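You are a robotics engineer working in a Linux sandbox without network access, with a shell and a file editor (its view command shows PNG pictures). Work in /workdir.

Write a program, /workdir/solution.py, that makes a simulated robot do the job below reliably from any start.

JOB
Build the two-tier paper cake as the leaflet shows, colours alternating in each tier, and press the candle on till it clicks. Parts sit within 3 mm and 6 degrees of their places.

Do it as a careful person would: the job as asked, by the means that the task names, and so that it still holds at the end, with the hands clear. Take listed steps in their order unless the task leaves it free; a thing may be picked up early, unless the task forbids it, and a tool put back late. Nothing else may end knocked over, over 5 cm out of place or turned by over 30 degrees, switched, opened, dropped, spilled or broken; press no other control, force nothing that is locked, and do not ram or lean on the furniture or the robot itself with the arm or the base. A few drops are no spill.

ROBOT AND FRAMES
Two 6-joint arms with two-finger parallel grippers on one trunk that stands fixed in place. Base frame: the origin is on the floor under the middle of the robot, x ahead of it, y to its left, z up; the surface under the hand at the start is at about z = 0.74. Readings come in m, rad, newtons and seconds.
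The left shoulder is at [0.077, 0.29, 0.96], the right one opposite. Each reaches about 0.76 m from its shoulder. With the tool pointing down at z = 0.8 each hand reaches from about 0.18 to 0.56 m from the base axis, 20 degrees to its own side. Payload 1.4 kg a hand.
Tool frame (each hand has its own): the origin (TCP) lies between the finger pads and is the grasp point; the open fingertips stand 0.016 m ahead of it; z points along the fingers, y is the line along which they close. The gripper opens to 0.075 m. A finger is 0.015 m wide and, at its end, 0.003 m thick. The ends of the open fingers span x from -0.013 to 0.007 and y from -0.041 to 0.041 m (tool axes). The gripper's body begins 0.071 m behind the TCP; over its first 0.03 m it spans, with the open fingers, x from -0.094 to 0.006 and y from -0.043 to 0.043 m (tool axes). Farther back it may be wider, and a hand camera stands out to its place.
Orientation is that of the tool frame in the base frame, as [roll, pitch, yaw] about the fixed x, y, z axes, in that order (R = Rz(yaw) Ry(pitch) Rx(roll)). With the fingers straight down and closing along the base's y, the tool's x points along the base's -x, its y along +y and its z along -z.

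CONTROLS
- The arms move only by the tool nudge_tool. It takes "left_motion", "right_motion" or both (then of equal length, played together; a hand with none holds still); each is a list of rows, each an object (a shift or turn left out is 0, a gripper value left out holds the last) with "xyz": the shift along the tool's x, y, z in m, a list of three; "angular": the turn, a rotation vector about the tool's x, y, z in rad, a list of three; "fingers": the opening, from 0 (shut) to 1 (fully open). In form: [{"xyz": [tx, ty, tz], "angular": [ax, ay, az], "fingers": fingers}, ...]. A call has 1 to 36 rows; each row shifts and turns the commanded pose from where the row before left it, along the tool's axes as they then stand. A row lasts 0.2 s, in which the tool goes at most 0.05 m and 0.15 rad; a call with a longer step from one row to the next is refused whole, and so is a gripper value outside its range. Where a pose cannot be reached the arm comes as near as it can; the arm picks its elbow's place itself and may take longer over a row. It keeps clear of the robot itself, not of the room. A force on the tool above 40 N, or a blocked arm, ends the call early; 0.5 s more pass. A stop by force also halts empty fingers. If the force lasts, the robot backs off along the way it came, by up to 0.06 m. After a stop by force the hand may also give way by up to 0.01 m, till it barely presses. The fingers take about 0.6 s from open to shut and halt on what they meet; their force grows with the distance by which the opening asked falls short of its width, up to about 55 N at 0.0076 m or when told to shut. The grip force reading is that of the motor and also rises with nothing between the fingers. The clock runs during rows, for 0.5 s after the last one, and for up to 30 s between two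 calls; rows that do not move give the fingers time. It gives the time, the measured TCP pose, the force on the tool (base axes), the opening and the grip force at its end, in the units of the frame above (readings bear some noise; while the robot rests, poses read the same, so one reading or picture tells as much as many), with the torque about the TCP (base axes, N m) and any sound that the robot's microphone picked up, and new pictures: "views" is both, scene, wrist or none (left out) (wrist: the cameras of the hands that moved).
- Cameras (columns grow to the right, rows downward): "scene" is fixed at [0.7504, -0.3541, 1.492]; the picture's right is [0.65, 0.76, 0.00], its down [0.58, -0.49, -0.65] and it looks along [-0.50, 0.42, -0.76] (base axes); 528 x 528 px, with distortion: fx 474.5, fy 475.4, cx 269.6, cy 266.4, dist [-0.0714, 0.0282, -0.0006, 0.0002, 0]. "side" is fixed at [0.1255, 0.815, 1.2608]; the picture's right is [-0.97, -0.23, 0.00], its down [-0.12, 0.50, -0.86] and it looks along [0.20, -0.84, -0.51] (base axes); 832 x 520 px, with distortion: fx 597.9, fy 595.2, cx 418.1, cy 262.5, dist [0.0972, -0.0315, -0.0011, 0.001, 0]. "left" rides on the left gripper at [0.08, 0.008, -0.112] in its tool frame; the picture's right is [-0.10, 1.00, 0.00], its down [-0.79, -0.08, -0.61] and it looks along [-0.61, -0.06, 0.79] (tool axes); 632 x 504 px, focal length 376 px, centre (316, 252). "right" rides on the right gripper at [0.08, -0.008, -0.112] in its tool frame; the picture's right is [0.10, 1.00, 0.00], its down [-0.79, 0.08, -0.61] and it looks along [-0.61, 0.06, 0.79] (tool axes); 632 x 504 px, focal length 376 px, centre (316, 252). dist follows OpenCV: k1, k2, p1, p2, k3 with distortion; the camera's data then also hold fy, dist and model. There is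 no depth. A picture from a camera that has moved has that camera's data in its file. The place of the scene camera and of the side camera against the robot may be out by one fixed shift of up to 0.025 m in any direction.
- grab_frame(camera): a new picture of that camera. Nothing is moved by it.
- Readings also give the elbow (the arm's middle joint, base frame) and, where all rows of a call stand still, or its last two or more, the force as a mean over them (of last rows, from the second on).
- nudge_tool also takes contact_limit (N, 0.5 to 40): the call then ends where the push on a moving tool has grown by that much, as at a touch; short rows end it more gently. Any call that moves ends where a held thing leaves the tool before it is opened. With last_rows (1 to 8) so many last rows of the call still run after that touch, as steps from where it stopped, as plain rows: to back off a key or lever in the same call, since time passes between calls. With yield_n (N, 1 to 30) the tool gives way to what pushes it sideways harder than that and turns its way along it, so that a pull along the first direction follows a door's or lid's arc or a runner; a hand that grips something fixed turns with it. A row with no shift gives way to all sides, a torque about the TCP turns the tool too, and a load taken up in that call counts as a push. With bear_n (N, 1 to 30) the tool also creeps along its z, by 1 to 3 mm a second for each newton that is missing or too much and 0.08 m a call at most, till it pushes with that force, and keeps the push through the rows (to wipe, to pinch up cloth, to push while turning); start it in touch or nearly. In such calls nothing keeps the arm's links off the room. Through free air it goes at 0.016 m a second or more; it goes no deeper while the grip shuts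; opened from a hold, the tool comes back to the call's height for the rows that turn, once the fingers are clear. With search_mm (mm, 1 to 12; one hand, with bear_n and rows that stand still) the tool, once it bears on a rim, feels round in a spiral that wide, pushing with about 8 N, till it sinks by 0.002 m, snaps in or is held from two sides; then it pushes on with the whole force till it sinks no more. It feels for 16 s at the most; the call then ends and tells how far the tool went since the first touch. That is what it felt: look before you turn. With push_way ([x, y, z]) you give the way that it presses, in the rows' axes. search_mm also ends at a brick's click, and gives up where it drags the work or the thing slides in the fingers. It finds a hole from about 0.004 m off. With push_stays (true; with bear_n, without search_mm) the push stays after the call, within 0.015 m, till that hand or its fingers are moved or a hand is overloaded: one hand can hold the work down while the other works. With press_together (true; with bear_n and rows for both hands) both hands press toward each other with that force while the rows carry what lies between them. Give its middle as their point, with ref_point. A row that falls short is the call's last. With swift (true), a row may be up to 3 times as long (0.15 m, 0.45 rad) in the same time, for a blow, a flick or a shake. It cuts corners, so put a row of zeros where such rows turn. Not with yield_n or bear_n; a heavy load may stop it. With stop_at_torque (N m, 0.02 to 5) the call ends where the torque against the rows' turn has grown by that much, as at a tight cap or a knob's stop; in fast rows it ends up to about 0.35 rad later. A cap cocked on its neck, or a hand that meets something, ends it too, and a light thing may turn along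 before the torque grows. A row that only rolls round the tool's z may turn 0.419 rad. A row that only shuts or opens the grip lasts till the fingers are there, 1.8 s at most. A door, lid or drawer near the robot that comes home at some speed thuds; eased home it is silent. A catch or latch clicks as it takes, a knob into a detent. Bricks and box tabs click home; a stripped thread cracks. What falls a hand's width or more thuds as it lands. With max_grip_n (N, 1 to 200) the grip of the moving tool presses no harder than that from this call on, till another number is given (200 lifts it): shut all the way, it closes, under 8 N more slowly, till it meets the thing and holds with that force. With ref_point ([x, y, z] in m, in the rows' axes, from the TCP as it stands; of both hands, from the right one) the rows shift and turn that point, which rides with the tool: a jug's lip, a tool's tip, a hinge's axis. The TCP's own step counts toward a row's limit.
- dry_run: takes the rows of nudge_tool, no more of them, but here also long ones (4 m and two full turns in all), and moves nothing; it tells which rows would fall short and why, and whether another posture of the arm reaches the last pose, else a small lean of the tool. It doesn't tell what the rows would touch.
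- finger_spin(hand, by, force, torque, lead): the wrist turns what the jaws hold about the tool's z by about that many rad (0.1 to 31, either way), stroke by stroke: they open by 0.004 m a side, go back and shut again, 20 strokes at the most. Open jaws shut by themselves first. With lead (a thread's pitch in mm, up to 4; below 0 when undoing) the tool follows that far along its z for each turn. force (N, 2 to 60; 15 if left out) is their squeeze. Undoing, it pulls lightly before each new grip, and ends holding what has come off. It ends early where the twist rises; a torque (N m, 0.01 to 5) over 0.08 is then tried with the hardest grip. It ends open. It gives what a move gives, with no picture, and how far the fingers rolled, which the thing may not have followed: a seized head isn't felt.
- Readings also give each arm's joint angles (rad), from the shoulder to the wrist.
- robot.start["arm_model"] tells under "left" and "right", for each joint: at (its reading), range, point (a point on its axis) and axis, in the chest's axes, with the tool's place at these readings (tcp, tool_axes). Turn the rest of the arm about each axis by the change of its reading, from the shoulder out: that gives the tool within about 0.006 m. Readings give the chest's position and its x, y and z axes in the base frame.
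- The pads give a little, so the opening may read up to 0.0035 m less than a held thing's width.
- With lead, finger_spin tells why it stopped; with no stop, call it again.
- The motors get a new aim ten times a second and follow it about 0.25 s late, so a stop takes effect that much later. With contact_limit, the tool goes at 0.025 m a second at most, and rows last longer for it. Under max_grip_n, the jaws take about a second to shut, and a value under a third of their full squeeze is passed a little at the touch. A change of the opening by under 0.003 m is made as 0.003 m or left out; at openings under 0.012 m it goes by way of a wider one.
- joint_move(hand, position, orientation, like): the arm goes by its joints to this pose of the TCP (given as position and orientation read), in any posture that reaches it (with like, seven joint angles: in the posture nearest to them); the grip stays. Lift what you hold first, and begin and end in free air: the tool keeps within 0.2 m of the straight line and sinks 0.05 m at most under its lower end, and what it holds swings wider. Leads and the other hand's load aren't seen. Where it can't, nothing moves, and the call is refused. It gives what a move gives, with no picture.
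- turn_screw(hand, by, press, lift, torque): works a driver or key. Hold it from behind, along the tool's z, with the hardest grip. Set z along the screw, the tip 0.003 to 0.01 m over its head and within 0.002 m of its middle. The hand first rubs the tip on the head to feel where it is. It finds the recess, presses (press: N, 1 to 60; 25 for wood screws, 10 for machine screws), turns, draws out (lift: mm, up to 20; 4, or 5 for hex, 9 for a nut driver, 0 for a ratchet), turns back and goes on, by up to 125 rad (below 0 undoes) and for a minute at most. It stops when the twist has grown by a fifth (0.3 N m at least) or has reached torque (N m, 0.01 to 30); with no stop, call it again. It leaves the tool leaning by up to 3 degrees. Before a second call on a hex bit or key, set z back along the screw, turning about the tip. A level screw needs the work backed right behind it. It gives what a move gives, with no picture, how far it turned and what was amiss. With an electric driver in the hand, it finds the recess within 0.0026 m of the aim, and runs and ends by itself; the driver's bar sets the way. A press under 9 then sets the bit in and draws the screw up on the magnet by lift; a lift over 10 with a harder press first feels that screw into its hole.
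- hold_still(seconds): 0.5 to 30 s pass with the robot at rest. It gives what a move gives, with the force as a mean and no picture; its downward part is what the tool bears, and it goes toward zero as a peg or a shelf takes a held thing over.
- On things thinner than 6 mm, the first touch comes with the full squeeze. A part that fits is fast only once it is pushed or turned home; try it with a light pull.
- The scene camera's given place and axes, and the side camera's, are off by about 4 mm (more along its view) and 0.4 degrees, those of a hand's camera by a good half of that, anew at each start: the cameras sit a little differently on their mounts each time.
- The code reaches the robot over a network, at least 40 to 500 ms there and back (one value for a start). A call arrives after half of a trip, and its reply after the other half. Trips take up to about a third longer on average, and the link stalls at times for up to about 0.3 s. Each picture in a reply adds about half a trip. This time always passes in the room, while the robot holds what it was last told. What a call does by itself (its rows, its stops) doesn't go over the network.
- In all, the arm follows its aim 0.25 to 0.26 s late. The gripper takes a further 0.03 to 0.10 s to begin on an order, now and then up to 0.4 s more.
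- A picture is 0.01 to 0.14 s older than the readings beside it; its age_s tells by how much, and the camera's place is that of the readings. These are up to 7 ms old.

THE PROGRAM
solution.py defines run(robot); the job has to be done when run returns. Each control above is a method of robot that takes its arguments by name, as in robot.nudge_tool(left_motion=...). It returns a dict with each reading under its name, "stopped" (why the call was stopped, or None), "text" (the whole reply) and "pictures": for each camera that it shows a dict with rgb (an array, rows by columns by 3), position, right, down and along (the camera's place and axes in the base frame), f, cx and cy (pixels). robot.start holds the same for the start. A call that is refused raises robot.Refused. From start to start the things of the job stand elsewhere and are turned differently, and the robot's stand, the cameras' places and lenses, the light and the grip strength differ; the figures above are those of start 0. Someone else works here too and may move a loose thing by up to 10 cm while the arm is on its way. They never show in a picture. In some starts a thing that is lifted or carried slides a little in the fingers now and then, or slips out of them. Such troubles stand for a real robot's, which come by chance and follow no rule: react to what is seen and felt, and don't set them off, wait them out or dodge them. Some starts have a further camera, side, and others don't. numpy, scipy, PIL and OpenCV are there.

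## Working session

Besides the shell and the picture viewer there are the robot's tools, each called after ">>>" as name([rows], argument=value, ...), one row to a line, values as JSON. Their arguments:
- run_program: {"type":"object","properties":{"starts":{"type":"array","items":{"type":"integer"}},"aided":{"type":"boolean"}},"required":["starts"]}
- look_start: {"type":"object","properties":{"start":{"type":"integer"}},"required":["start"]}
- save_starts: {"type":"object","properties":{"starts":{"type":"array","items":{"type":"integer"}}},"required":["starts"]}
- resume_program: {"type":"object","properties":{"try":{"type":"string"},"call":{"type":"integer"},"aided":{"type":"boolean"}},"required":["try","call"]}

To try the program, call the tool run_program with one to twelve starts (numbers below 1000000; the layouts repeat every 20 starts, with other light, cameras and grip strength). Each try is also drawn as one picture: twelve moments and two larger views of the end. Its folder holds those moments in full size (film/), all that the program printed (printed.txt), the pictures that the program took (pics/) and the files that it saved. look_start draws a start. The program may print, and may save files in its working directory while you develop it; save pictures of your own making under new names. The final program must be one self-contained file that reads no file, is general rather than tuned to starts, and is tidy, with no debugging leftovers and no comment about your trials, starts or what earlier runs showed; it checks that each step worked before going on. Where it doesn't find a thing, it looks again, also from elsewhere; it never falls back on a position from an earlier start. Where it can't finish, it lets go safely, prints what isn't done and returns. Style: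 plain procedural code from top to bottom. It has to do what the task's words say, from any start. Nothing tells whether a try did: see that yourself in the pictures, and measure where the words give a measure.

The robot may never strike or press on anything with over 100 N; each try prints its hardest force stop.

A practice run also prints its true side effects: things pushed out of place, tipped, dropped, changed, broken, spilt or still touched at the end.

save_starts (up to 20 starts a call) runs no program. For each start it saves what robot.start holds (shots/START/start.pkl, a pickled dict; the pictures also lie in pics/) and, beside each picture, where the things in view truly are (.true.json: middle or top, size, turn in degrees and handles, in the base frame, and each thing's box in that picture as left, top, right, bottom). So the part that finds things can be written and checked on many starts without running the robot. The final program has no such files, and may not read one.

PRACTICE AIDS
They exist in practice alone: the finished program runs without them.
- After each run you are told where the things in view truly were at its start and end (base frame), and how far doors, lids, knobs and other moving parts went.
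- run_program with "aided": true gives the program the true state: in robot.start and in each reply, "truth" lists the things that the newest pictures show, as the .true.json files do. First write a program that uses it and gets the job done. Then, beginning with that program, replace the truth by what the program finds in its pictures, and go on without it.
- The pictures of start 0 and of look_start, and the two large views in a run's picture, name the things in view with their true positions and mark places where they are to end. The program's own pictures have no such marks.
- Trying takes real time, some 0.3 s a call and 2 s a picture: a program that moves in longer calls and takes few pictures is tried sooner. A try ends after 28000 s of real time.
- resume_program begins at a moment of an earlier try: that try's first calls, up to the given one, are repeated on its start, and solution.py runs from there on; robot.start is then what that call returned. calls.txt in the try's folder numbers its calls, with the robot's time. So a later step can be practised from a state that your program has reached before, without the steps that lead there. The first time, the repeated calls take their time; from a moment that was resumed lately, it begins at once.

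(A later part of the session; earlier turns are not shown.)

>>> run_program(starts=[420,421,424,426,428,430,433,435,436,437,439,442], aided=true)

```text
start 420: the program ran to its end; ended at 1305 s after 650 calls; force stops 0; side effects: none; picture: runs/047_start420/film.png
truly, at the start (base frame, m): gold cake drum middle [0.27, 0.071, 0.804], turned 4.0 degrees; large pink cake wedge middle [0.211, 0.233, 0.772], turned 1.0 degrees; large brown cake wedge middle [0.213, 0.313, 0.772], turned -179.0 degrees; large pink cake wedge middle [0.307, 0.315, 0.772], turned 1.0 degrees; large brown cake wedge middle [0.208, 0.393, 0.772], turned 1.0 degrees; large pink cake wedge middle [0.309, 0.395, 0.772], turned -179.0 degrees; large brown cake wedge middle [0.312, 0.235, 0.772], turned -179.0 degrees; large pink cake wedge middle [0.407, 0.237, 0.772], turned 1.0 degrees; large brown cake wedge middle [0.409, 0.318, 0.772], turned -179.0 degrees; small tier board middle [0.389, -0.231, 0.778], turned -89.0 degrees; small yellow cake wedge middle [0.215, -0.107, 0.768], turned 10.0 degrees; small white cake wedge middle [0.217, -0.186, 0.768], turned -6.0 degrees; small yellow cake wedge middle [0.285, -0.105, 0.768], turned -10.0 degrees; small white cake wedge middle [0.219, -0.267, 0.768], turned 7.0 degrees; small yellow cake wedge middle [0.289, -0.266, 0.768], turned 13.0 degrees; small white cake wedge middle [0.287, -0.185, 0.768], turned -3.0 degrees
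truly, at the end (base frame, m): gold cake drum middle [0.27, 0.071, 0.804], turned 4.0 degrees; large pink cake wedge middle [0.268, 0.12, 0.784], turned 92.0 degrees; large brown cake wedge middle [0.234, 0.105, 0.784], turned 137.0 degrees; large pink cake wedge middle [0.271, 0.021, 0.784], turned -89.0 degrees; large brown cake wedge middle [0.304, 0.107, 0.784], turned 48.0 degrees; large pink cake wedge middle [0.221, 0.069, 0.784], turned -178.0 degrees; large brown cake wedge middle [0.236, 0.035, 0.784], turned -133.0 degrees; large pink cake wedge middle [0.319, 0.071, 0.784], turned 2.0 degrees; large brown cake wedge middle [0.305, 0.037, 0.784], turned -44.0 degrees; small tier board middle [0.269, 0.071, 0.823], turned 60.0 degrees; small yellow cake wedge middle [0.271, 0.039, 0.824], turned -87.0 degrees; small white cake wedge middle [0.244, 0.054, 0.824], turned -147.0 degrees; small yellow cake wedge middle [0.295, 0.088, 0.824], turned 33.0 degrees; small white cake wedge middle [0.298, 0.057, 0.824], turned -27.0 degrees; small yellow cake wedge middle [0.24, 0.084, 0.824], turned 153.0 degrees; small white cake wedge middle [0.267, 0.102, 0.824], turned 94.0 degrees
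The cake is built and the candle is on.
calls 650 cpu 118 MB 207

start 421: the program ran to its end; ended at 1098 s after 533 calls; force stops 0; side effects: none; picture: runs/047_start421/film.png
truly, at the start (base frame, m): gold cake drum middle [0.437, 0.167, 0.804], turned -114.0 degrees; large pink cake wedge middle [0.33, 0.342, 0.772], turned -2.0 degrees; large brown cake wedge middle [0.336, 0.421, 0.772], turned 178.0 degrees; large pink cake wedge middle [0.43, 0.419, 0.772], turned -2.0 degrees; large brown cake wedge middle [0.335, 0.502, 0.772], turned -2.0 degrees; large pink cake wedge middle [0.436, 0.498, 0.772], turned 178.0 degrees; large brown cake wedge middle [0.431, 0.339, 0.772], turned 178.0 degrees; large pink cake wedge middle [0.526, 0.336, 0.772], turned -2.0 degrees; large brown cake wedge middle [0.531, 0.416, 0.772], turned 178.0 degrees; small tier board middle [0.502, -0.158, 0.778], turned -49.0 degrees; small yellow cake wedge middle [0.317, 0.001, 0.768], turned 7.0 degrees; small white cake wedge middle [0.314, -0.078, 0.768], turned -9.0 degrees; small yellow cake wedge middle [0.387, 0.0, 0.768], turned -13.0 degrees; small white cake wedge middle [0.312, -0.158, 0.768], turned 4.0 degrees; small yellow cake wedge middle [0.382, -0.161, 0.768], turned 10.0 degrees; small white cake wedge middle [0.37, -0.308, 0.763], turned 79.0 degrees
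truly, at the end (base frame, m): gold cake drum middle [0.437, 0.167, 0.804], turned -114.0 degrees; large pink cake wedge middle [0.434, 0.118, 0.784], turned -93.0 degrees; large brown cake wedge middle [0.473, 0.201, 0.784], turned 42.0 degrees; large pink cake wedge middle [0.486, 0.165, 0.784], turned -3.0 degrees; large brown cake wedge middle [0.47, 0.13, 0.784], turned -47.0 degrees; large pink cake wedge middle [0.387, 0.17, 0.784], turned 178.0 degrees; large brown cake wedge middle [0.4, 0.134, 0.784], turned -138.0 degrees; large pink cake wedge middle [0.44, 0.217, 0.784], turned 87.0 degrees; large brown cake wedge middle [0.404, 0.205, 0.784], turned 132.0 degrees; small tier board middle [0.437, 0.167, 0.823], turned 54.0 degrees; small yellow cake wedge middle [0.41, 0.184, 0.824], turned 147.0 degrees; small white cake wedge middle [0.437, 0.197, 0.824], turned 88.0 degrees; small yellow cake wedge middle [0.436, 0.136, 0.824], turned -94.0 degrees; small white cake wedge middle [0.464, 0.151, 0.824], turned -34.0 degrees; small yellow cake wedge middle [0.464, 0.182, 0.824], turned 27.0 degrees; small white cake wedge middle [0.408, 0.152, 0.824], turned -153.0 degrees
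The cake is built and the candle is on.
calls 533 cpu 105 MB 212

start 424: the program ran to its end; ended at 1054 s after 614 calls; force stops 0; side effects: none; picture: runs/047_start424/film.png
truly, at the start (base frame, m): gold cake drum middle [0.338, 0.089, 0.804], turned -94.0 degrees; large pink cake wedge middle [0.23, 0.264, 0.772], turned -4.0 degrees; large brown cake wedge middle [0.238, 0.344, 0.772], turned 176.0 degrees; large pink cake wedge middle [0.333, 0.338, 0.772], turned -4.0 degrees; large brown cake wedge middle [0.24, 0.424, 0.772], turned -4.0 degrees; large pink cake wedge middle [0.341, 0.418, 0.772], turned 176.0 degrees; large brown cake wedge middle [0.331, 0.258, 0.772], turned 176.0 degrees; large pink cake wedge middle [0.425, 0.252, 0.772], turned -4.0 degrees; large brown cake wedge middle [0.434, 0.331, 0.772], turned 176.0 degrees; small tier board middle [0.387, -0.228, 0.778], turned -74.0 degrees; small yellow cake wedge middle [0.205, -0.075, 0.768], turned 5.0 degrees; small white cake wedge middle [0.199, -0.154, 0.768], turned -11.0 degrees; small yellow cake wedge middle [0.275, -0.079, 0.768], turned -15.0 degrees; small white cake wedge middle [0.194, -0.235, 0.768], turned 2.0 degrees; small yellow cake wedge middle [0.264, -0.239, 0.768], turned 8.0 degrees; small white cake wedge middle [0.269, -0.159, 0.768], turned -8.0 degrees
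truly, at the end (base frame, m): gold cake drum middle [0.338, 0.089, 0.804], turned -94.0 degrees; large pink cake wedge middle [0.341, 0.139, 0.784], turned 88.0 degrees; large brown cake wedge middle [0.304, 0.125, 0.784], turned 133.0 degrees; large pink cake wedge middle [0.335, 0.04, 0.784], turned -93.0 degrees; large brown cake wedge middle [0.374, 0.122, 0.784], turned 42.0 degrees; large pink cake wedge middle [0.288, 0.091, 0.784], turned 178.0 degrees; large brown cake wedge middle [0.301, 0.055, 0.784], turned -138.0 degrees; large pink cake wedge middle [0.388, 0.087, 0.784], turned -3.0 degrees; large brown cake wedge middle [0.372, 0.053, 0.784], turned -48.0 degrees; small tier board middle [0.339, 0.089, 0.823], turned 77.0 degrees; small yellow cake wedge middle [0.338, 0.057, 0.824], turned -92.0 degrees; small white cake wedge middle [0.31, 0.075, 0.824], turned -152.0 degrees; small yellow cake wedge middle [0.368, 0.104, 0.824], turned 27.0 degrees; small white cake wedge middle [0.365, 0.073, 0.824], turned -32.0 degrees; small yellow cake wedge middle [0.312, 0.106, 0.824], turned 148.0 degrees; small white cake wedge middle [0.34, 0.121, 0.824], turned 87.0 degrees
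The cake is built and the candle is on.
calls 614 cpu 105 MB 203

start 426: the program ran to its end; ended at 1216 s after 582 calls; force stops 0; side effects: none; picture: runs/047_start426/film.png
truly, at the start (base frame, m): gold cake drum middle [0.441, 0.109, 0.804], turned -107.0 degrees; large pink cake wedge middle [0.373, 0.281, 0.772], turned -1.0 degrees; large brown cake wedge middle [0.377, 0.361, 0.772], turned 179.0 degrees; large pink cake wedge middle [0.472, 0.361, 0.772], turned -1.0 degrees; large brown cake wedge middle [0.375, 0.441, 0.772], turned -1.0 degrees; large pink cake wedge middle [0.476, 0.441, 0.772], turned 179.0 degrees; large brown cake wedge middle [0.475, 0.281, 0.772], turned 179.0 degrees; large pink cake wedge middle [0.569, 0.28, 0.772], turned -1.0 degrees; large brown cake wedge middle [0.573, 0.36, 0.772], turned 179.0 degrees; small tier board middle [0.537, -0.188, 0.778], turned -91.0 degrees; small yellow cake wedge middle [0.367, -0.059, 0.768], turned 8.0 degrees; small white cake wedge middle [0.366, -0.138, 0.768], turned -8.0 degrees; small yellow cake wedge middle [0.437, -0.059, 0.768], turned -12.0 degrees; small white cake wedge middle [0.365, -0.219, 0.768], turned 5.0 degrees; small yellow cake wedge middle [0.435, -0.254, 0.768], turned -80.0 degrees; small white cake wedge middle [0.436, -0.139, 0.768], turned -5.0 degrees
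truly, at the end (base frame, m): gold cake drum middle [0.441, 0.109, 0.804], turned -107.0 degrees; large pink cake wedge middle [0.44, 0.06, 0.784], turned -91.0 degrees; large brown cake wedge middle [0.476, 0.145, 0.784], turned 44.0 degrees; large pink cake wedge middle [0.49, 0.108, 0.784], turned -1.0 degrees; large brown cake wedge middle [0.404, 0.075, 0.784], turned -137.0 degrees; large pink cake wedge middle [0.441, 0.158, 0.784], turned 89.0 degrees; large brown cake wedge middle [0.475, 0.073, 0.784], turned -47.0 degrees; large pink cake wedge middle [0.392, 0.11, 0.784], turned 179.0 degrees; large brown cake wedge middle [0.405, 0.145, 0.784], turned 134.0 degrees; small tier board middle [0.441, 0.108, 0.823], turned -61.0 degrees; small yellow cake wedge middle [0.469, 0.124, 0.824], turned 27.0 degrees; small white cake wedge middle [0.442, 0.14, 0.824], turned 87.0 degrees; small yellow cake wedge middle [0.414, 0.125, 0.824], turned 147.0 degrees; small white cake wedge middle [0.468, 0.092, 0.824], turned -33.0 degrees; small yellow cake wedge middle [0.44, 0.076, 0.824], turned -93.0 degrees; small white cake wedge middle [0.413, 0.095, 0.824], turned -152.0 degrees
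The cake is built and the candle is on.
calls 582 cpu 100 MB 202

start 428: the program ran to its end; ended at 1109 s after 649 calls; force stops 0; side effects: none; picture: runs/047_start428/film.png
truly, at the start (base frame, m): gold cake drum middle [0.31, 0.137, 0.804], turned -173.0 degrees; large pink cake wedge middle [0.226, 0.301, 0.772], turned -1.0 degrees; large brown cake wedge middle [0.231, 0.381, 0.772], turned 179.0 degrees; large pink cake wedge middle [0.326, 0.379, 0.772], turned -1.0 degrees; large brown cake wedge middle [0.23, 0.461, 0.772], turned -1.0 degrees; large pink cake wedge middle [0.331, 0.459, 0.772], turned 179.0 degrees; large brown cake wedge middle [0.327, 0.299, 0.772], turned 179.0 degrees; large pink cake wedge middle [0.422, 0.297, 0.772], turned -1.0 degrees; large brown cake wedge middle [0.427, 0.377, 0.772], turned 179.0 degrees; small tier board middle [0.409, -0.174, 0.778], turned -85.0 degrees; small yellow cake wedge middle [0.216, -0.039, 0.768], turned 8.0 degrees; small white cake wedge middle [0.214, -0.118, 0.768], turned -8.0 degrees; small yellow cake wedge middle [0.286, -0.039, 0.768], turned -12.0 degrees; small white cake wedge middle [0.212, -0.199, 0.768], turned 5.0 degrees; small yellow cake wedge middle [0.296, -0.221, 0.768], turned 47.0 degrees; small white cake wedge middle [0.284, -0.12, 0.768], turned -5.0 degrees
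truly, at the end (base frame, m): gold cake drum middle [0.31, 0.137, 0.804], turned -173.0 degrees; large pink cake wedge middle [0.308, 0.087, 0.784], turned -92.0 degrees; large brown cake wedge middle [0.277, 0.172, 0.784], turned 133.0 degrees; large pink cake wedge middle [0.36, 0.135, 0.784], turned -2.0 degrees; large brown cake wedge middle [0.347, 0.17, 0.784], turned 43.0 degrees; large pink cake wedge middle [0.314, 0.186, 0.784], turned 88.0 degrees; large brown cake wedge middle [0.273, 0.103, 0.784], turned -137.0 degrees; large pink cake wedge middle [0.261, 0.138, 0.784], turned 178.0 degrees; large brown cake wedge middle [0.345, 0.102, 0.784], turned -47.0 degrees; small tier board middle [0.31, 0.137, 0.823], turned -42.0 degrees; small yellow cake wedge middle [0.283, 0.153, 0.824], turned 147.0 degrees; small white cake wedge middle [0.311, 0.168, 0.824], turned 88.0 degrees; small yellow cake wedge middle [0.338, 0.151, 0.824], turned 29.0 degrees; small white cake wedge middle [0.283, 0.122, 0.824], turned -153.0 degrees; small yellow cake wedge middle [0.309, 0.105, 0.824], turned -93.0 degrees; small white cake wedge middle [0.336, 0.12, 0.824], turned -32.0 degrees
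the pink part slipped out of the fingers
The cake is built and the candle is on.
calls 649 cpu 124 MB 288

start 430: the program ran to its end; ended at 959 s after 543 calls; force stops 0; side effects: none; picture: runs/047_start430/film.png
truly, at the start (base frame, m): gold cake drum middle [0.385, 0.097, 0.804], turned -90.0 degrees; large pink cake wedge middle [0.265, 0.265, 0.772], turned 0.0 degrees; large brown cake wedge middle [0.269, 0.345, 0.772], turned 180.0 degrees; large pink cake wedge middle [0.364, 0.345, 0.772], turned 0.0 degrees; large brown cake wedge middle [0.266, 0.425, 0.772], turned 0.0 degrees; large pink cake wedge middle [0.367, 0.425, 0.772], turned 180.0 degrees; large brown cake wedge middle [0.367, 0.265, 0.772], turned 180.0 degrees; large pink cake wedge middle [0.461, 0.264, 0.772], turned 0.0 degrees; large brown cake wedge middle [0.465, 0.344, 0.772], turned 180.0 degrees; small tier board middle [0.432, -0.203, 0.778], turned -90.0 degrees; small yellow cake wedge middle [0.261, -0.075, 0.768], turned 9.0 degrees; small white cake wedge middle [0.261, -0.155, 0.768], turned -7.0 degrees; small yellow cake wedge middle [0.331, -0.075, 0.768], turned -11.0 degrees; small white cake wedge middle [0.261, -0.235, 0.768], turned 6.0 degrees; small yellow cake wedge middle [0.331, -0.236, 0.768], turned 12.0 degrees; small white cake wedge middle [0.331, -0.155, 0.768], turned -4.0 degrees
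truly, at the end (base frame, m): gold cake drum middle [0.385, 0.097, 0.804], turned -90.0 degrees; large pink cake wedge middle [0.384, 0.146, 0.784], turned 90.0 degrees; large brown cake wedge middle [0.349, 0.132, 0.784], turned 135.0 degrees; large pink cake wedge middle [0.384, 0.048, 0.784], turned -91.0 degrees; large brown cake wedge middle [0.419, 0.133, 0.784], turned 45.0 degrees; large pink cake wedge middle [0.335, 0.097, 0.784], turned 179.0 degrees; large brown cake wedge middle [0.42, 0.062, 0.784], turned -45.0 degrees; large pink cake wedge middle [0.434, 0.096, 0.784], turned 0.0 degrees; large brown cake wedge middle [0.348, 0.061, 0.784], turned -136.0 degrees; small tier board middle [0.384, 0.096, 0.823], turned 1.0 degrees; small yellow cake wedge middle [0.412, 0.112, 0.824], turned 30.0 degrees; small white cake wedge middle [0.411, 0.082, 0.824], turned -30.0 degrees; small yellow cake wedge middle [0.384, 0.064, 0.824], turned -91.0 degrees; small white cake wedge middle [0.357, 0.08, 0.824], turned -151.0 degrees; small yellow cake wedge middle [0.356, 0.112, 0.824], turned 149.0 degrees; small white cake wedge middle [0.384, 0.128, 0.824], turned 89.0 degrees
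The cake is built and the candle is on.
calls 543 cpu 89 MB 207

start 433: the program ran to its end; ended at 1318 s after 682 calls; force stops 0; side effects: none; picture: runs/047_start433/film.png
truly, at the start (base frame, m): gold cake drum middle [0.55, 0.11, 0.804], turned -90.0 degrees; large pink cake wedge middle [0.43, 0.278, 0.772], turned 0.0 degrees; large brown cake wedge middle [0.434, 0.358, 0.772], turned -180.0 degrees; large pink cake wedge middle [0.528, 0.358, 0.772], turned 0.0 degrees; large brown cake wedge middle [0.43, 0.438, 0.772], turned 0.0 degrees; large pink cake wedge middle [0.532, 0.438, 0.772], turned -180.0 degrees; large brown cake wedge middle [0.532, 0.278, 0.772], turned -180.0 degrees; large pink cake wedge middle [0.626, 0.278, 0.772], turned 0.0 degrees; large brown cake wedge middle [0.63, 0.358, 0.772], turned 180.0 degrees; small tier board middle [0.622, -0.194, 0.778], turned 171.0 degrees; small yellow cake wedge middle [0.427, -0.062, 0.768], turned 9.0 degrees; small white cake wedge middle [0.427, -0.142, 0.768], turned -7.0 degrees; small yellow cake wedge middle [0.497, -0.061, 0.768], turned -11.0 degrees; small white cake wedge middle [0.427, -0.222, 0.768], turned 6.0 degrees; small yellow cake wedge middle [0.495, -0.178, 0.768], turned -148.0 degrees; small white cake wedge middle [0.657, -0.073, 0.768], turned 1.0 degrees
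truly, at the end (base frame, m): gold cake drum middle [0.55, 0.11, 0.804], turned -90.0 degrees; large pink cake wedge middle [0.548, 0.159, 0.784], turned 90.0 degrees; large brown cake wedge middle [0.584, 0.146, 0.784], turned 46.0 degrees; large pink cake wedge middle [0.5, 0.11, 0.784], turned -180.0 degrees; large brown cake wedge middle [0.585, 0.076, 0.784], turned -45.0 degrees; large pink cake wedge middle [0.55, 0.06, 0.784], turned -90.0 degrees; large brown cake wedge middle [0.513, 0.145, 0.784], turned 135.0 degrees; large pink cake wedge middle [0.599, 0.111, 0.784], turned 0.0 degrees; large brown cake wedge middle [0.514, 0.074, 0.784], turned -135.0 degrees; small tier board middle [0.549, 0.11, 0.823], turned -163.0 degrees; small yellow cake wedge middle [0.521, 0.125, 0.824], turned 151.0 degrees; small white cake wedge middle [0.577, 0.095, 0.824], turned -30.0 degrees; small yellow cake wedge middle [0.577, 0.125, 0.824], turned 30.0 degrees; small white cake wedge middle [0.549, 0.141, 0.824], turned 90.0 degrees; small yellow cake wedge middle [0.55, 0.079, 0.824], turned -89.0 degrees; small white cake wedge middle [0.522, 0.093, 0.824], turned -149.0 degrees
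The cake is built and the candle is on.
calls 682 cpu 143 MB 216

start 435: the program ran to its end; ended at 1091 s after 595 calls; force stops 0; side effects: none; picture: runs/047_start435/film.png
truly, at the start (base frame, m): gold cake drum middle [0.493, 0.063, 0.804], turned -90.0 degrees; large pink cake wedge middle [0.375, 0.232, 0.772], turned 0.0 degrees; large brown cake wedge middle [0.379, 0.312, 0.772], turned 180.0 degrees; large pink cake wedge middle [0.473, 0.311, 0.772], turned 0.0 degrees; large brown cake wedge middle [0.376, 0.392, 0.772], turned 0.0 degrees; large pink cake wedge middle [0.477, 0.391, 0.772], turned 180.0 degrees; large brown cake wedge middle [0.476, 0.231, 0.772], turned 180.0 degrees; large pink cake wedge middle [0.571, 0.23, 0.772], turned 0.0 degrees; large brown cake wedge middle [0.575, 0.31, 0.772], turned 180.0 degrees; small tier board middle [0.559, -0.225, 0.778], turned -71.0 degrees; small yellow cake wedge middle [0.369, -0.109, 0.768], turned 9.0 degrees; small white cake wedge middle [0.368, -0.188, 0.768], turned -7.0 degrees; small yellow cake wedge middle [0.439, -0.108, 0.768], turned -11.0 degrees; small white cake wedge middle [0.367, -0.269, 0.768], turned 6.0 degrees; small yellow cake wedge middle [0.437, -0.27, 0.768], turned 12.0 degrees; small white cake wedge middle [0.438, -0.189, 0.768], turned -4.0 degrees
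truly, at the end (base frame, m): gold cake drum middle [0.493, 0.063, 0.804], turned -91.0 degrees; large pink cake wedge middle [0.494, 0.112, 0.784], turned 90.0 degrees; large brown cake wedge middle [0.529, 0.097, 0.784], turned 44.0 degrees; large pink cake wedge middle [0.492, 0.014, 0.784], turned -91.0 degrees; large brown cake wedge middle [0.527, 0.028, 0.784], turned -46.0 degrees; large pink cake wedge middle [0.443, 0.063, 0.784], turned 180.0 degrees; large brown cake wedge middle [0.458, 0.097, 0.784], turned 135.0 degrees; large pink cake wedge middle [0.542, 0.062, 0.784], turned -1.0 degrees; large brown cake wedge middle [0.457, 0.027, 0.784], turned -136.0 degrees; small tier board middle [0.493, 0.063, 0.823], turned -28.0 degrees; small yellow cake wedge middle [0.521, 0.078, 0.824], turned 29.0 degrees; small white cake wedge middle [0.494, 0.095, 0.824], turned 87.0 degrees; small yellow cake wedge middle [0.492, 0.032, 0.824], turned -91.0 degrees; small white cake wedge middle [0.465, 0.047, 0.824], turned -151.0 degrees; small yellow cake wedge middle [0.466, 0.08, 0.824], turned 147.0 degrees; small white cake wedge middle [0.519, 0.047, 0.824], turned -31.0 degrees
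The cake is built and the candle is on.
calls 595 cpu 85 MB 217

start 436: the program ran to its end; ended at 1032 s after 501 calls; force stops 0; side effects: none; picture: runs/047_start436/film.png
truly, at the start (base frame, m): gold cake drum middle [0.391, 0.13, 0.804], turned -90.0 degrees; large pink cake wedge middle [0.271, 0.297, 0.772], turned 0.0 degrees; large brown cake wedge middle [0.273, 0.377, 0.772], turned -180.0 degrees; large pink cake wedge middle [0.368, 0.378, 0.772], turned 0.0 degrees; large brown cake wedge middle [0.27, 0.457, 0.772], turned 0.0 degrees; large pink cake wedge middle [0.371, 0.458, 0.772], turned -180.0 degrees; large brown cake wedge middle [0.372, 0.298, 0.772], turned -180.0 degrees; large pink cake wedge middle [0.467, 0.299, 0.772], turned 0.0 degrees; large brown cake wedge middle [0.469, 0.379, 0.772], turned -180.0 degrees; small tier board middle [0.44, -0.134, 0.778], turned 88.0 degrees; small yellow cake wedge middle [0.27, -0.043, 0.768], turned 9.0 degrees; small white cake wedge middle [0.27, -0.122, 0.768], turned -7.0 degrees; small yellow cake wedge middle [0.34, -0.042, 0.768], turned -11.0 degrees; small white cake wedge middle [0.271, -0.203, 0.768], turned 6.0 degrees; small yellow cake wedge middle [0.341, -0.203, 0.768], turned 12.0 degrees; small white cake wedge middle [0.34, -0.122, 0.768], turned -4.0 degrees
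truly, at the end (base frame, m): gold cake drum middle [0.391, 0.13, 0.804], turned -90.0 degrees; large pink cake wedge middle [0.391, 0.081, 0.784], turned -90.0 degrees; large brown cake wedge middle [0.426, 0.165, 0.784], turned 45.0 degrees; large pink cake wedge middle [0.441, 0.131, 0.784], turned 0.0 degrees; large brown cake wedge middle [0.425, 0.095, 0.784], turned -45.0 degrees; large pink cake wedge middle [0.342, 0.131, 0.784], turned -180.0 degrees; large brown cake wedge middle [0.356, 0.095, 0.784], turned -135.0 degrees; large pink cake wedge middle [0.391, 0.179, 0.784], turned 90.0 degrees; large brown cake wedge middle [0.356, 0.165, 0.784], turned 135.0 degrees; small tier board middle [0.391, 0.13, 0.823], turned 58.0 degrees; small yellow cake wedge middle [0.363, 0.145, 0.824], turned 151.0 degrees; small white cake wedge middle [0.391, 0.161, 0.824], turned 90.0 degrees; small yellow cake wedge middle [0.418, 0.146, 0.824], turned 31.0 degrees; small white cake wedge middle [0.365, 0.113, 0.824], turned -149.0 degrees; small yellow cake wedge middle [0.392, 0.099, 0.824], turned -89.0 degrees; small white cake wedge middle [0.419, 0.116, 0.824], turned -29.0 degrees
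The cake is built and the candle is on.
calls 501 cpu 88 MB 214

start 437: the program ran to its end; ended at 1099 s after 552 calls; force stops 0; side effects: none; picture: runs/047_start437/film.png
truly, at the start (base frame, m): gold cake drum middle [0.4, 0.119, 0.804], turned -92.0 degrees; large pink cake wedge middle [0.285, 0.291, 0.772], turned -2.0 degrees; large brown cake wedge middle [0.291, 0.371, 0.772], turned 178.0 degrees; large pink cake wedge middle [0.386, 0.368, 0.772], turned -2.0 degrees; large brown cake wedge middle [0.29, 0.451, 0.772], turned -2.0 degrees; large pink cake wedge middle [0.392, 0.448, 0.772], turned 178.0 degrees; large brown cake wedge middle [0.387, 0.288, 0.772], turned 178.0 degrees; large pink cake wedge middle [0.481, 0.285, 0.772], turned -2.0 degrees; large brown cake wedge middle [0.487, 0.365, 0.772], turned 178.0 degrees; small tier board middle [0.465, -0.207, 0.778], turned 68.0 degrees; small yellow cake wedge middle [0.271, -0.049, 0.768], turned 7.0 degrees; small white cake wedge middle [0.269, -0.128, 0.768], turned -9.0 degrees; small yellow cake wedge middle [0.341, -0.05, 0.768], turned -13.0 degrees; small white cake wedge middle [0.266, -0.209, 0.768], turned 4.0 degrees; small yellow cake wedge middle [0.336, -0.211, 0.768], turned 10.0 degrees; small white cake wedge middle [0.339, -0.131, 0.768], turned -6.0 degrees
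truly, at the end (base frame, m): gold cake drum middle [0.4, 0.119, 0.804], turned -92.0 degrees; large pink cake wedge middle [0.402, 0.168, 0.784], turned 88.0 degrees; large brown cake wedge middle [0.367, 0.155, 0.784], turned 133.0 degrees; large pink cake wedge middle [0.397, 0.07, 0.784], turned -93.0 degrees; large brown cake wedge middle [0.363, 0.086, 0.784], turned -137.0 degrees; large pink cake wedge middle [0.35, 0.121, 0.784], turned 178.0 degrees; large brown cake wedge middle [0.433, 0.082, 0.784], turned -48.0 degrees; large pink cake wedge middle [0.449, 0.116, 0.784], turned -2.0 degrees; large brown cake wedge middle [0.436, 0.152, 0.784], turned 42.0 degrees; small tier board middle [0.399, 0.119, 0.823], turned 158.0 degrees; small yellow cake wedge middle [0.372, 0.137, 0.824], turned 147.0 degrees; small white cake wedge middle [0.401, 0.15, 0.824], turned 86.0 degrees; small yellow cake wedge middle [0.427, 0.133, 0.824], turned 27.0 degrees; small white cake wedge middle [0.372, 0.105, 0.824], turned -153.0 degrees; small yellow cake wedge middle [0.397, 0.087, 0.824], turned -94.0 degrees; small white cake wedge middle [0.425, 0.102, 0.824], turned -34.0 degrees
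The cake is built and the candle is on.
calls 552 cpu 89 MB 212

start 439: the program ran to its end; ended at 1331 s after 686 calls; force stops 0; side effects: none; picture: runs/047_start439/film.png
truly, at the start (base frame, m): gold cake drum middle [0.512, 0.069, 0.804], turned 102.0 degrees; large pink cake wedge middle [0.436, 0.242, 0.772], turned -2.0 degrees; large brown cake wedge middle [0.442, 0.321, 0.772], turned 178.0 degrees; large pink cake wedge middle [0.537, 0.318, 0.772], turned -2.0 degrees; large brown cake wedge middle [0.442, 0.401, 0.772], turned -2.0 degrees; large pink cake wedge middle [0.543, 0.398, 0.772], turned 178.0 degrees; large brown cake wedge middle [0.537, 0.238, 0.772], turned 178.0 degrees; large pink cake wedge middle [0.632, 0.235, 0.772], turned -2.0 degrees; large brown cake wedge middle [0.638, 0.314, 0.772], turned 178.0 degrees; small tier board middle [0.587, -0.232, 0.778], turned -92.0 degrees; small yellow cake wedge middle [0.42, -0.099, 0.768], turned 7.0 degrees; small white cake wedge middle [0.418, -0.178, 0.768], turned -9.0 degrees; small yellow cake wedge middle [0.49, -0.1, 0.768], turned -13.0 degrees; small white cake wedge middle [0.415, -0.258, 0.768], turned 4.0 degrees; small yellow cake wedge middle [0.485, -0.261, 0.768], turned 10.0 degrees; small white cake wedge middle [0.487, -0.18, 0.768], turned -6.0 degrees
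truly, at the end (base frame, m): gold cake drum middle [0.512, 0.069, 0.804], turned 102.0 degrees; large pink cake wedge middle [0.514, 0.118, 0.784], turned 88.0 degrees; large brown cake wedge middle [0.548, 0.103, 0.784], turned 43.0 degrees; large pink cake wedge middle [0.463, 0.072, 0.784], turned 177.0 degrees; large brown cake wedge middle [0.546, 0.033, 0.784], turned -48.0 degrees; large pink cake wedge middle [0.509, 0.019, 0.784], turned -93.0 degrees; large brown cake wedge middle [0.478, 0.106, 0.784], turned 133.0 degrees; large pink cake wedge middle [0.561, 0.066, 0.784], turned -3.0 degrees; large brown cake wedge middle [0.475, 0.035, 0.784], turned -137.0 degrees; small tier board middle [0.512, 0.07, 0.823], turned -48.0 degrees; small yellow cake wedge middle [0.541, 0.084, 0.824], turned 28.0 degrees; small white cake wedge middle [0.514, 0.101, 0.824], turned 86.0 degrees; small yellow cake wedge middle [0.511, 0.038, 0.824], turned -94.0 degrees; small white cake wedge middle [0.484, 0.056, 0.824], turned -153.0 degrees; small yellow cake wedge middle [0.486, 0.087, 0.824], turned 147.0 degrees; small white cake wedge middle [0.538, 0.053, 0.824], turned -32.0 degrees
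The cake is built and the candle is on.
calls 686 cpu 106 MB 202

start 442: the program ran to its end; ended at 2418 s after 1201 calls; force stops 0; side effects: none; picture: runs/047_start442/film.png
truly, at the start (base frame, m): gold cake drum middle [0.493, 0.075, 0.804], turned -92.0 degrees; large pink cake wedge middle [0.379, 0.247, 0.772], turned -2.0 degrees; large brown cake wedge middle [0.385, 0.327, 0.772], turned 178.0 degrees; large pink cake wedge middle [0.479, 0.323, 0.772], turned -2.0 degrees; large brown cake wedge middle [0.384, 0.407, 0.772], turned -2.0 degrees; large pink cake wedge middle [0.485, 0.403, 0.772], turned 178.0 degrees; large brown cake wedge middle [0.48, 0.243, 0.772], turned 178.0 degrees; large pink cake wedge middle [0.575, 0.24, 0.772], turned -2.0 degrees; large brown cake wedge middle [0.581, 0.32, 0.772], turned 178.0 degrees; small tier board middle [0.557, -0.248, 0.778], turned -78.0 degrees; small yellow cake wedge middle [0.364, -0.093, 0.768], turned 7.0 degrees; small white cake wedge middle [0.362, -0.173, 0.768], turned -9.0 degrees; small yellow cake wedge middle [0.434, -0.095, 0.768], turned -13.0 degrees; small white cake wedge middle [0.359, -0.253, 0.768], turned 4.0 degrees; small yellow cake wedge middle [0.429, -0.256, 0.768], turned 10.0 degrees; small white cake wedge middle [0.432, -0.175, 0.768], turned -6.0 degrees
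truly, at the end (base frame, m): gold cake drum middle [0.479, 0.049, 0.804], turned -91.0 degrees; large pink cake wedge middle [0.478, 0.099, 0.784], turned 91.0 degrees; large brown cake wedge middle [0.514, 0.084, 0.784], turned 46.0 degrees; large pink cake wedge middle [0.477, 0.0, 0.784], turned -91.0 degrees; large brown cake wedge middle [0.514, 0.014, 0.784], turned -46.0 degrees; large pink cake wedge middle [0.429, 0.05, 0.784], turned 180.0 degrees; large brown cake wedge middle [0.443, 0.015, 0.784], turned -136.0 degrees; large pink cake wedge middle [0.528, 0.049, 0.784], turned 1.0 degrees; large brown cake wedge middle [0.443, 0.085, 0.784], turned 135.0 degrees; small tier board middle [0.479, 0.05, 0.823], turned 19.0 degrees; small yellow cake wedge middle [0.504, 0.068, 0.824], turned 34.0 degrees; small white cake wedge middle [0.362, -0.172, 0.768], turned -9.0 degrees; small yellow cake wedge middle [0.479, 0.018, 0.824], turned -88.0 degrees; small white cake wedge middle [0.359, -0.253, 0.768], turned 4.0 degrees; small yellow cake wedge middle [0.451, 0.065, 0.824], turned 151.0 degrees; small white cake wedge middle [0.432, -0.175, 0.768], turned -6.0 degrees
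the pink part slipped out of the fingers
Not done, as the yellow part was not found. Not on the cake: yellow, white, white, white, candle.
calls 1201 cpu 320 MB 275
```

```bash
cd /workdir && ls runs/047_start442 | head -20 && grep -E "PLAN|PICK|ROUND|FOUND|UNSEATED|TRIM|!!|SEATED|UPRIGHT|ASIDE|INSPECT" runs/047_start442/trace.txt | cut -c1-200 | tail -90
```

```text
calls.txt
film
film.png
log.stream
pics
printed.txt
solution.py
states.stream
trace.txt
v0000.jpg
v0009.jpg
v0011.jpg
v0017.jpg
v0019.jpg
v0021.jpg
v0023.jpg
v0025.jpg
v0032.jpg
v0034.jpg
v0037.jpg
 113  235.3 PLAN left pink#4 seat 180 lean 0 spin 240 cost 0.05  cpu 1.6
 122  253.2 PICK True gap 19.2 7.6
 123  253.2 !! nudge_tool stopped in row 11 (left hand): the held thing left the tool; the commanded pose is now the measured one ['stopped in row 11 (left hand): the held thing left the tool; the com
 127  262.4 SEATED 3:0.5/0.4 misfits []
 129  268.8 PLAN left pink#4 seat None lean 0 spin 150 cost 3.08  cpu 7.4
 138  295.0 PICK True gap 19.2 8.3
 146  311.2 SEATED 3:0.6/0.4 misfits []
 146  311.2 PLAN left pink#4 seat 180 lean 0 spin 60 cost 0.05  cpu 1.7
 155  330.0 PICK True gap 18.9 11.3
 169  352.8 SEATED 3:0.4/0.5 4:0.5/0.1 misfits []
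 169  352.8 PLAN left pink#2 seat 270 lean -18 spin 45 cost 0.75  cpu 1.0
 181  378.5 PICK True gap 18.9 10.5
 198  409.0 SEATED 2:0.5/0.2 3:0.4/0.5 4:0.4/0.0 misfits []
 198  409.0 PLAN left pink#1 seat 0 lean -26 spin 345 cost 1.16  cpu 0.4
 207  424.0 PICK True gap 19.2 6.0
 227  452.7 SEATED 1:0.4/0.1 2:0.4/0.1 3:0.6/0.5 4:0.5/0.2 misfits []
 227  452.7 INSPECT
 229  456.2 SEATED 1:1.4/0.6 2:0.4/0.1 3:0.6/0.5 4:0.3/0.2 misfits []
 229  456.2 PLAN left brown#5 seat 225 lean -9 spin 75 cost 0.41  cpu 2.4
 242  482.4 PICK True gap 18.6 13.6
 259  512.4 SEATED 1:0.7/0.2 2:0.4/0.1 3:0.5/0.5 4:0.9/0.2 5:0.5/0.1 misfits []
 259  512.4 PLAN left brown#8 seat 135 lean -18 spin 180 cost 0.64  cpu 1.7
 269  532.1 PICK True gap 19.2 7.8
 284  557.9 SEATED 1:0.8/0.2 2:0.4/0.3 3:0.6/0.3 4:0.7/0.1 5:0.8/0.6 8:0.5/0.1 misfits []
 284  557.9 PLAN left brown#6 seat 45 lean 9 spin 180 cost 0.82  cpu 1.1
 293  573.4 PICK True gap 18.9 14.4
 320  616.4 SEATED 1:0.8/0.4 2:0.4/0.5 3:1.4/0.6 4:1.1/0.1 5:1.7/0.4 6:0.8/0.5 8:0.9/0.3 misfits []
 320  616.4 PLAN left brown#7 seat 315 lean -26 spin 15 cost 1.82  cpu 0.5
 330  636.6 PICK True gap 18.6 10.5
 351  671.2 SEATED 1:0.3/1.0 2:1.5/0.4 3:1.5/0.8 4:1.1/0.1 5:0.9/0.4 6:0.7/0.9 7:0.3/0.4 8:1.1/0.4 misfits []
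 351  671.2 INSPECT
 353  674.9 SEATED 1:0.2/1.1 2:1.7/0.5 3:1.6/1.2 4:0.6/0.1 5:1.1/0.3 6:0.6/1.0 7:0.4/0.0 8:0.9/0.4 misfits []
 353  674.9 PLAN right board#9 seat 0 lean 9 spin 105 cost 0.55  cpu 0.7
 369  714.7 PLAN right board#9 seat 0 lean 9 spin 105 cost 0.57  cpu 0.6
 384  750.6 PLAN right board#9 seat 0 lean 9 spin 105 cost 0.59  cpu 0.6
 397  783.3 PLAN right board#9 seat 0 lean 9 spin 105 cost 0.60  cpu 0.6
 402  796.1 PLAN right board#9 seat 0 lean 18 spin 105 cost 0.78  cpu 0.5
 409  813.4 PICK False gap 36.9 0.1
 412  818.9 SEATED 1:0.3/0.7 2:1.7/0.3 3:1.6/1.0 4:0.7/0.2 5:1.1/0.1 6:0.6/1.1 7:0.4/0.2 8:1.0/0.6 misfits []
 412  818.9 PLAN right board#9 seat 0 lean -26 spin 315 cost 0.94  cpu 0.5
 430  853.7 PICK True gap 19.5 14.0
 452  891.4 SEATED 1:0.3/0.8 2:1.7/0.3 3:1.6/1.1 4:0.7/0.2 5:1.2/0.1 6:0.7/1.2 7:0.5/0.1 8:1.0/0.8 9:0.2/0.1 misfits []
 452  891.4 PLAN right yellow#11 seat 270 lean 0 spin 15 cost 0.42  cpu 2.2
 461  910.5 PICK True gap 18.6 12.9
 474  933.0 SEATED 1:0.4/0.8 2:1.7/0.4 3:1.6/1.1 4:0.8/0.2 5:1.2/0.2 6:0.7/1.1 7:0.6/0.1 8:1.0/0.8 9:0.3/0.1 11:0.5/0.6 misfits []
 474  933.0 PLAN right yellow#12 seat 150 lean 9 spin 15 cost 0.59  cpu 1.4
 483  952.4 PICK True gap 18.9 6.8
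 502  985.0 SEATED 1:0.4/0.8 2:1.7/0.4 3:1.6/1.0 4:0.8/0.1 5:1.2/0.3 6:0.7/1.0 7:0.6/0.2 8:1.0/0.8 9:0.4/0.1 11:0.5/1.0 12:0.6/0.4 misfits []
 502  985.0 PLAN right yellow#10 seat 30 lean -26 spin 15 cost 1.44  cpu 0.7
 512 1006.0 PICK True gap 18.6 9.1
 542 1051.5 SEATED 1:0.4/0.8 2:1.7/0.4 3:1.6/1.0 4:0.8/0.2 5:1.2/0.3 6:0.6/1.0 7:0.7/0.3 8:1.0/0.8 9:0.5/0.1 10:1.9/1.4 11:0.7/0.2 12:0.3/1.0 misfits []
 542 1051.5 INSPECT
 552 1077.0 SEATED 1:0.4/0.8 2:1.7/0.4 3:1.6/1.0 4:0.8/0.2 5:1.2/0.3 6:0.6/1.0 7:0.7/0.3 8:1.0/0.8 9:0.5/0.1 10:4.7/11.7 11:6.3/10.2 12:39.4/15.9 misfits [10, 11, 12]
 552 1077.0 TRIM 12 left [29.06 26.58 -0.2 ] 0.28
 570 1104.2 SEATED 1:0.4/0.8 2:1.7/0.4 3:1.6/1.0 4:0.8/0.2 5:1.2/0.3 6:0.6/1.0 7:0.7/0.3 8:1.0/0.8 9:0.5/0.1 10:1.6/4.2 11:2.2/2.7 12:5.3/8.3 misfits [10, 11, 12]
 574 1114.1 SEATED 1:0.4/0.8 2:1.7/0.4 3:1.6/1.0 4:0.8/0.2 5:1.2/0.3 6:0.6/1.0 7:0.7/0.3 8:1.0/0.8 9:0.5/0.1 10:16.9/5.2 11:1.3/3.6 12:9.7/2.6 misfits [10, 11, 12]
 574 1114.1 TRIM 10 left [-15.95  -5.59  -0.35] 0.09
 594 1146.0 SEATED 1:0.4/0.8 2:1.7/0.4 3:1.6/1.0 4:0.8/0.2 5:1.2/0.3 6:0.6/1.0 7:0.7/0.3 8:1.0/0.8 9:0.5/0.1 10:15.0/0.1 11:16.7/5.0 12:9.3/2.9 misfits [10, 11, 12]
 598 1155.5 SEATED 1:0.4/0.8 2:1.7/0.4 3:1.6/1.0 4:0.8/0.2 5:1.2/0.3 6:0.6/1.0 7:0.7/0.3 8:1.0/0.8 9:0.5/0.1 10:15.7/3.2 11:14.6/0.7 12:12.1/1.8 misfits [10, 11, 12]
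 598 1155.5 TRIM 10 left [-15.66  -0.88  -0.33] 0.06
 618 1187.5 SEATED 1:0.4/0.8 2:1.7/0.4 3:1.6/1.0 4:0.8/0.2 5:1.2/0.3 6:0.6/1.0 7:0.7/0.3 8:1.0/0.8 9:0.5/0.1 10:15.0/2.1 11:14.2/1.4 12:12.5/2.8 misfits [10, 11, 12]
 622 1197.0 SEATED 1:0.4/0.8 2:1.7/0.4 3:1.6/1.0 4:0.8/0.2 5:1.2/0.3 6:0.6/1.0 7:0.7/0.3 8:1.0/0.8 9:0.5/0.1 11:15.3/1.6 12:11.5/0.3 misfits [11, 12]
 622 1197.0 UNSEATED
 759 1465.8 PLAN left yellow#10 seat 30 lean -26 spin 345 cost 1.27  cpu 0.5
 771 1487.5 PICK True gap 18.6 13.3
 783 1506.4 SEATED 1:0.4/0.8 2:1.7/0.4 3:1.6/0.9 4:0.8/0.2 5:1.1/0.3 6:0.6/1.0 7:0.6/0.2 8:0.9/0.7 9:0.6/0.1 11:8.8/0.3 12:5.9/1.9 misfits [11, 12]
 783 1506.4 INSPECT
 787 1515.4 SEATED 1:0.4/0.8 2:1.7/0.4 3:1.6/0.9 4:0.8/0.2 5:1.1/0.3 6:0.6/1.0 7:0.6/0.2 8:0.9/0.7 9:0.6/0.1 11:8.7/0.3 12:6.1/1.8 misfits [11, 12]
 787 1515.4 TRIM 11 right [ 5.61 -6.7  -0.19] 0.01
 799 1539.9 SEATED 1:0.4/0.8 2:1.7/0.4 3:1.6/0.9 4:0.8/0.2 5:1.1/0.3 6:0.6/1.0 7:0.6/0.2 8:0.9/0.7 9:0.6/0.1 11:8.7/0.3 12:6.1/1.8 misfits [11, 12]
 807 1562.8 SEATED 1:0.4/0.8 2:1.7/0.4 3:1.6/0.9 4:0.8/0.2 5:1.1/0.3 6:0.6/1.0 7:0.6/0.2 8:0.9/0.7 9:0.6/0.1 11:8.4/0.4 12:5.8/1.8 misfits [11, 12]
 807 1562.8 TRIM 11 right [ 5.43 -6.35 -0.19] 0.01
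 819 1585.6 SEATED 1:0.4/0.8 2:1.7/0.4 3:1.6/0.9 4:0.8/0.2 5:1.1/0.3 6:0.6/1.0 7:0.6/0.2 8:0.9/0.7 9:0.6/0.1 11:8.4/0.4 12:5.8/1.8 misfits [11, 12]
 826 1607.1 SEATED 1:0.4/0.8 2:1.7/0.4 3:1.6/0.9 4:0.8/0.2 5:1.1/0.3 6:0.6/1.0 7:0.6/0.2 8:0.9/0.7 9:0.6/0.1 12:2.3/6.9 misfits [12]
 826 1607.1 UNSEATED
 957 1866.4 PLAN left yellow#11 seat 270 lean -26 spin 15 cost 1.68  cpu 1.3
 967 1885.4 PICK True gap 18.6 13.8
 984 1909.0 SEATED 1:0.3/0.8 2:1.8/0.4 3:1.7/1.0 4:0.9/0.2 5:1.2/0.3 6:0.7/1.0 7:0.6/0.3 8:1.1/0.8 9:0.6/0.1 11:0.5/0.9 12:1.0/6.2 misfits [12]
 984 1909.0 INSPECT
 988 1921.6 SEATED 1:0.3/0.8 2:1.8/0.4 3:1.7/1.0 4:0.9/0.2 5:1.2/0.3 6:0.7/1.0 7:0.5/0.3 8:1.1/0.8 9:0.7/0.1 11:0.4/1.0 12:1.2/5.9 misfits [12]
 988 1921.6 TRIM 12 left [-0.97 -0.67 -0.25] 0.1
1001 1943.8 SEATED 1:0.2/0.8 2:1.8/0.4 3:1.7/0.9 4:0.8/0.2 5:1.1/0.3 6:0.7/1.0 7:0.5/0.3 8:1.0/0.8 9:0.7/0.1 11:0.4/1.0 12:0.4/0.3 misfits []
1003 1947.7 SEATED 1:0.2/0.8 2:1.8/0.4 3:1.7/0.9 4:0.8/0.2 5:1.1/0.3 6:0.7/1.0 7:0.5/0.3 8:1.0/0.8 9:0.7/0.1 11:0.4/1.3 12:0.5/0.0 misfits []
1003 1947.7 PLAN None  cpu 12.9
1003 1947.7 PLAN None  cpu 13.1
1003 1947.7 ASIDE None
1064 2094.6 ROUND 10 [478.15  56.71 760.85]
1072 2116.3 NOTFOUND None cpu 8.8
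1132 2257.8 ROUND 10 [478.15  56.71 760.85]
1140 2282.5 NOTFOUND None cpu 9.2
```

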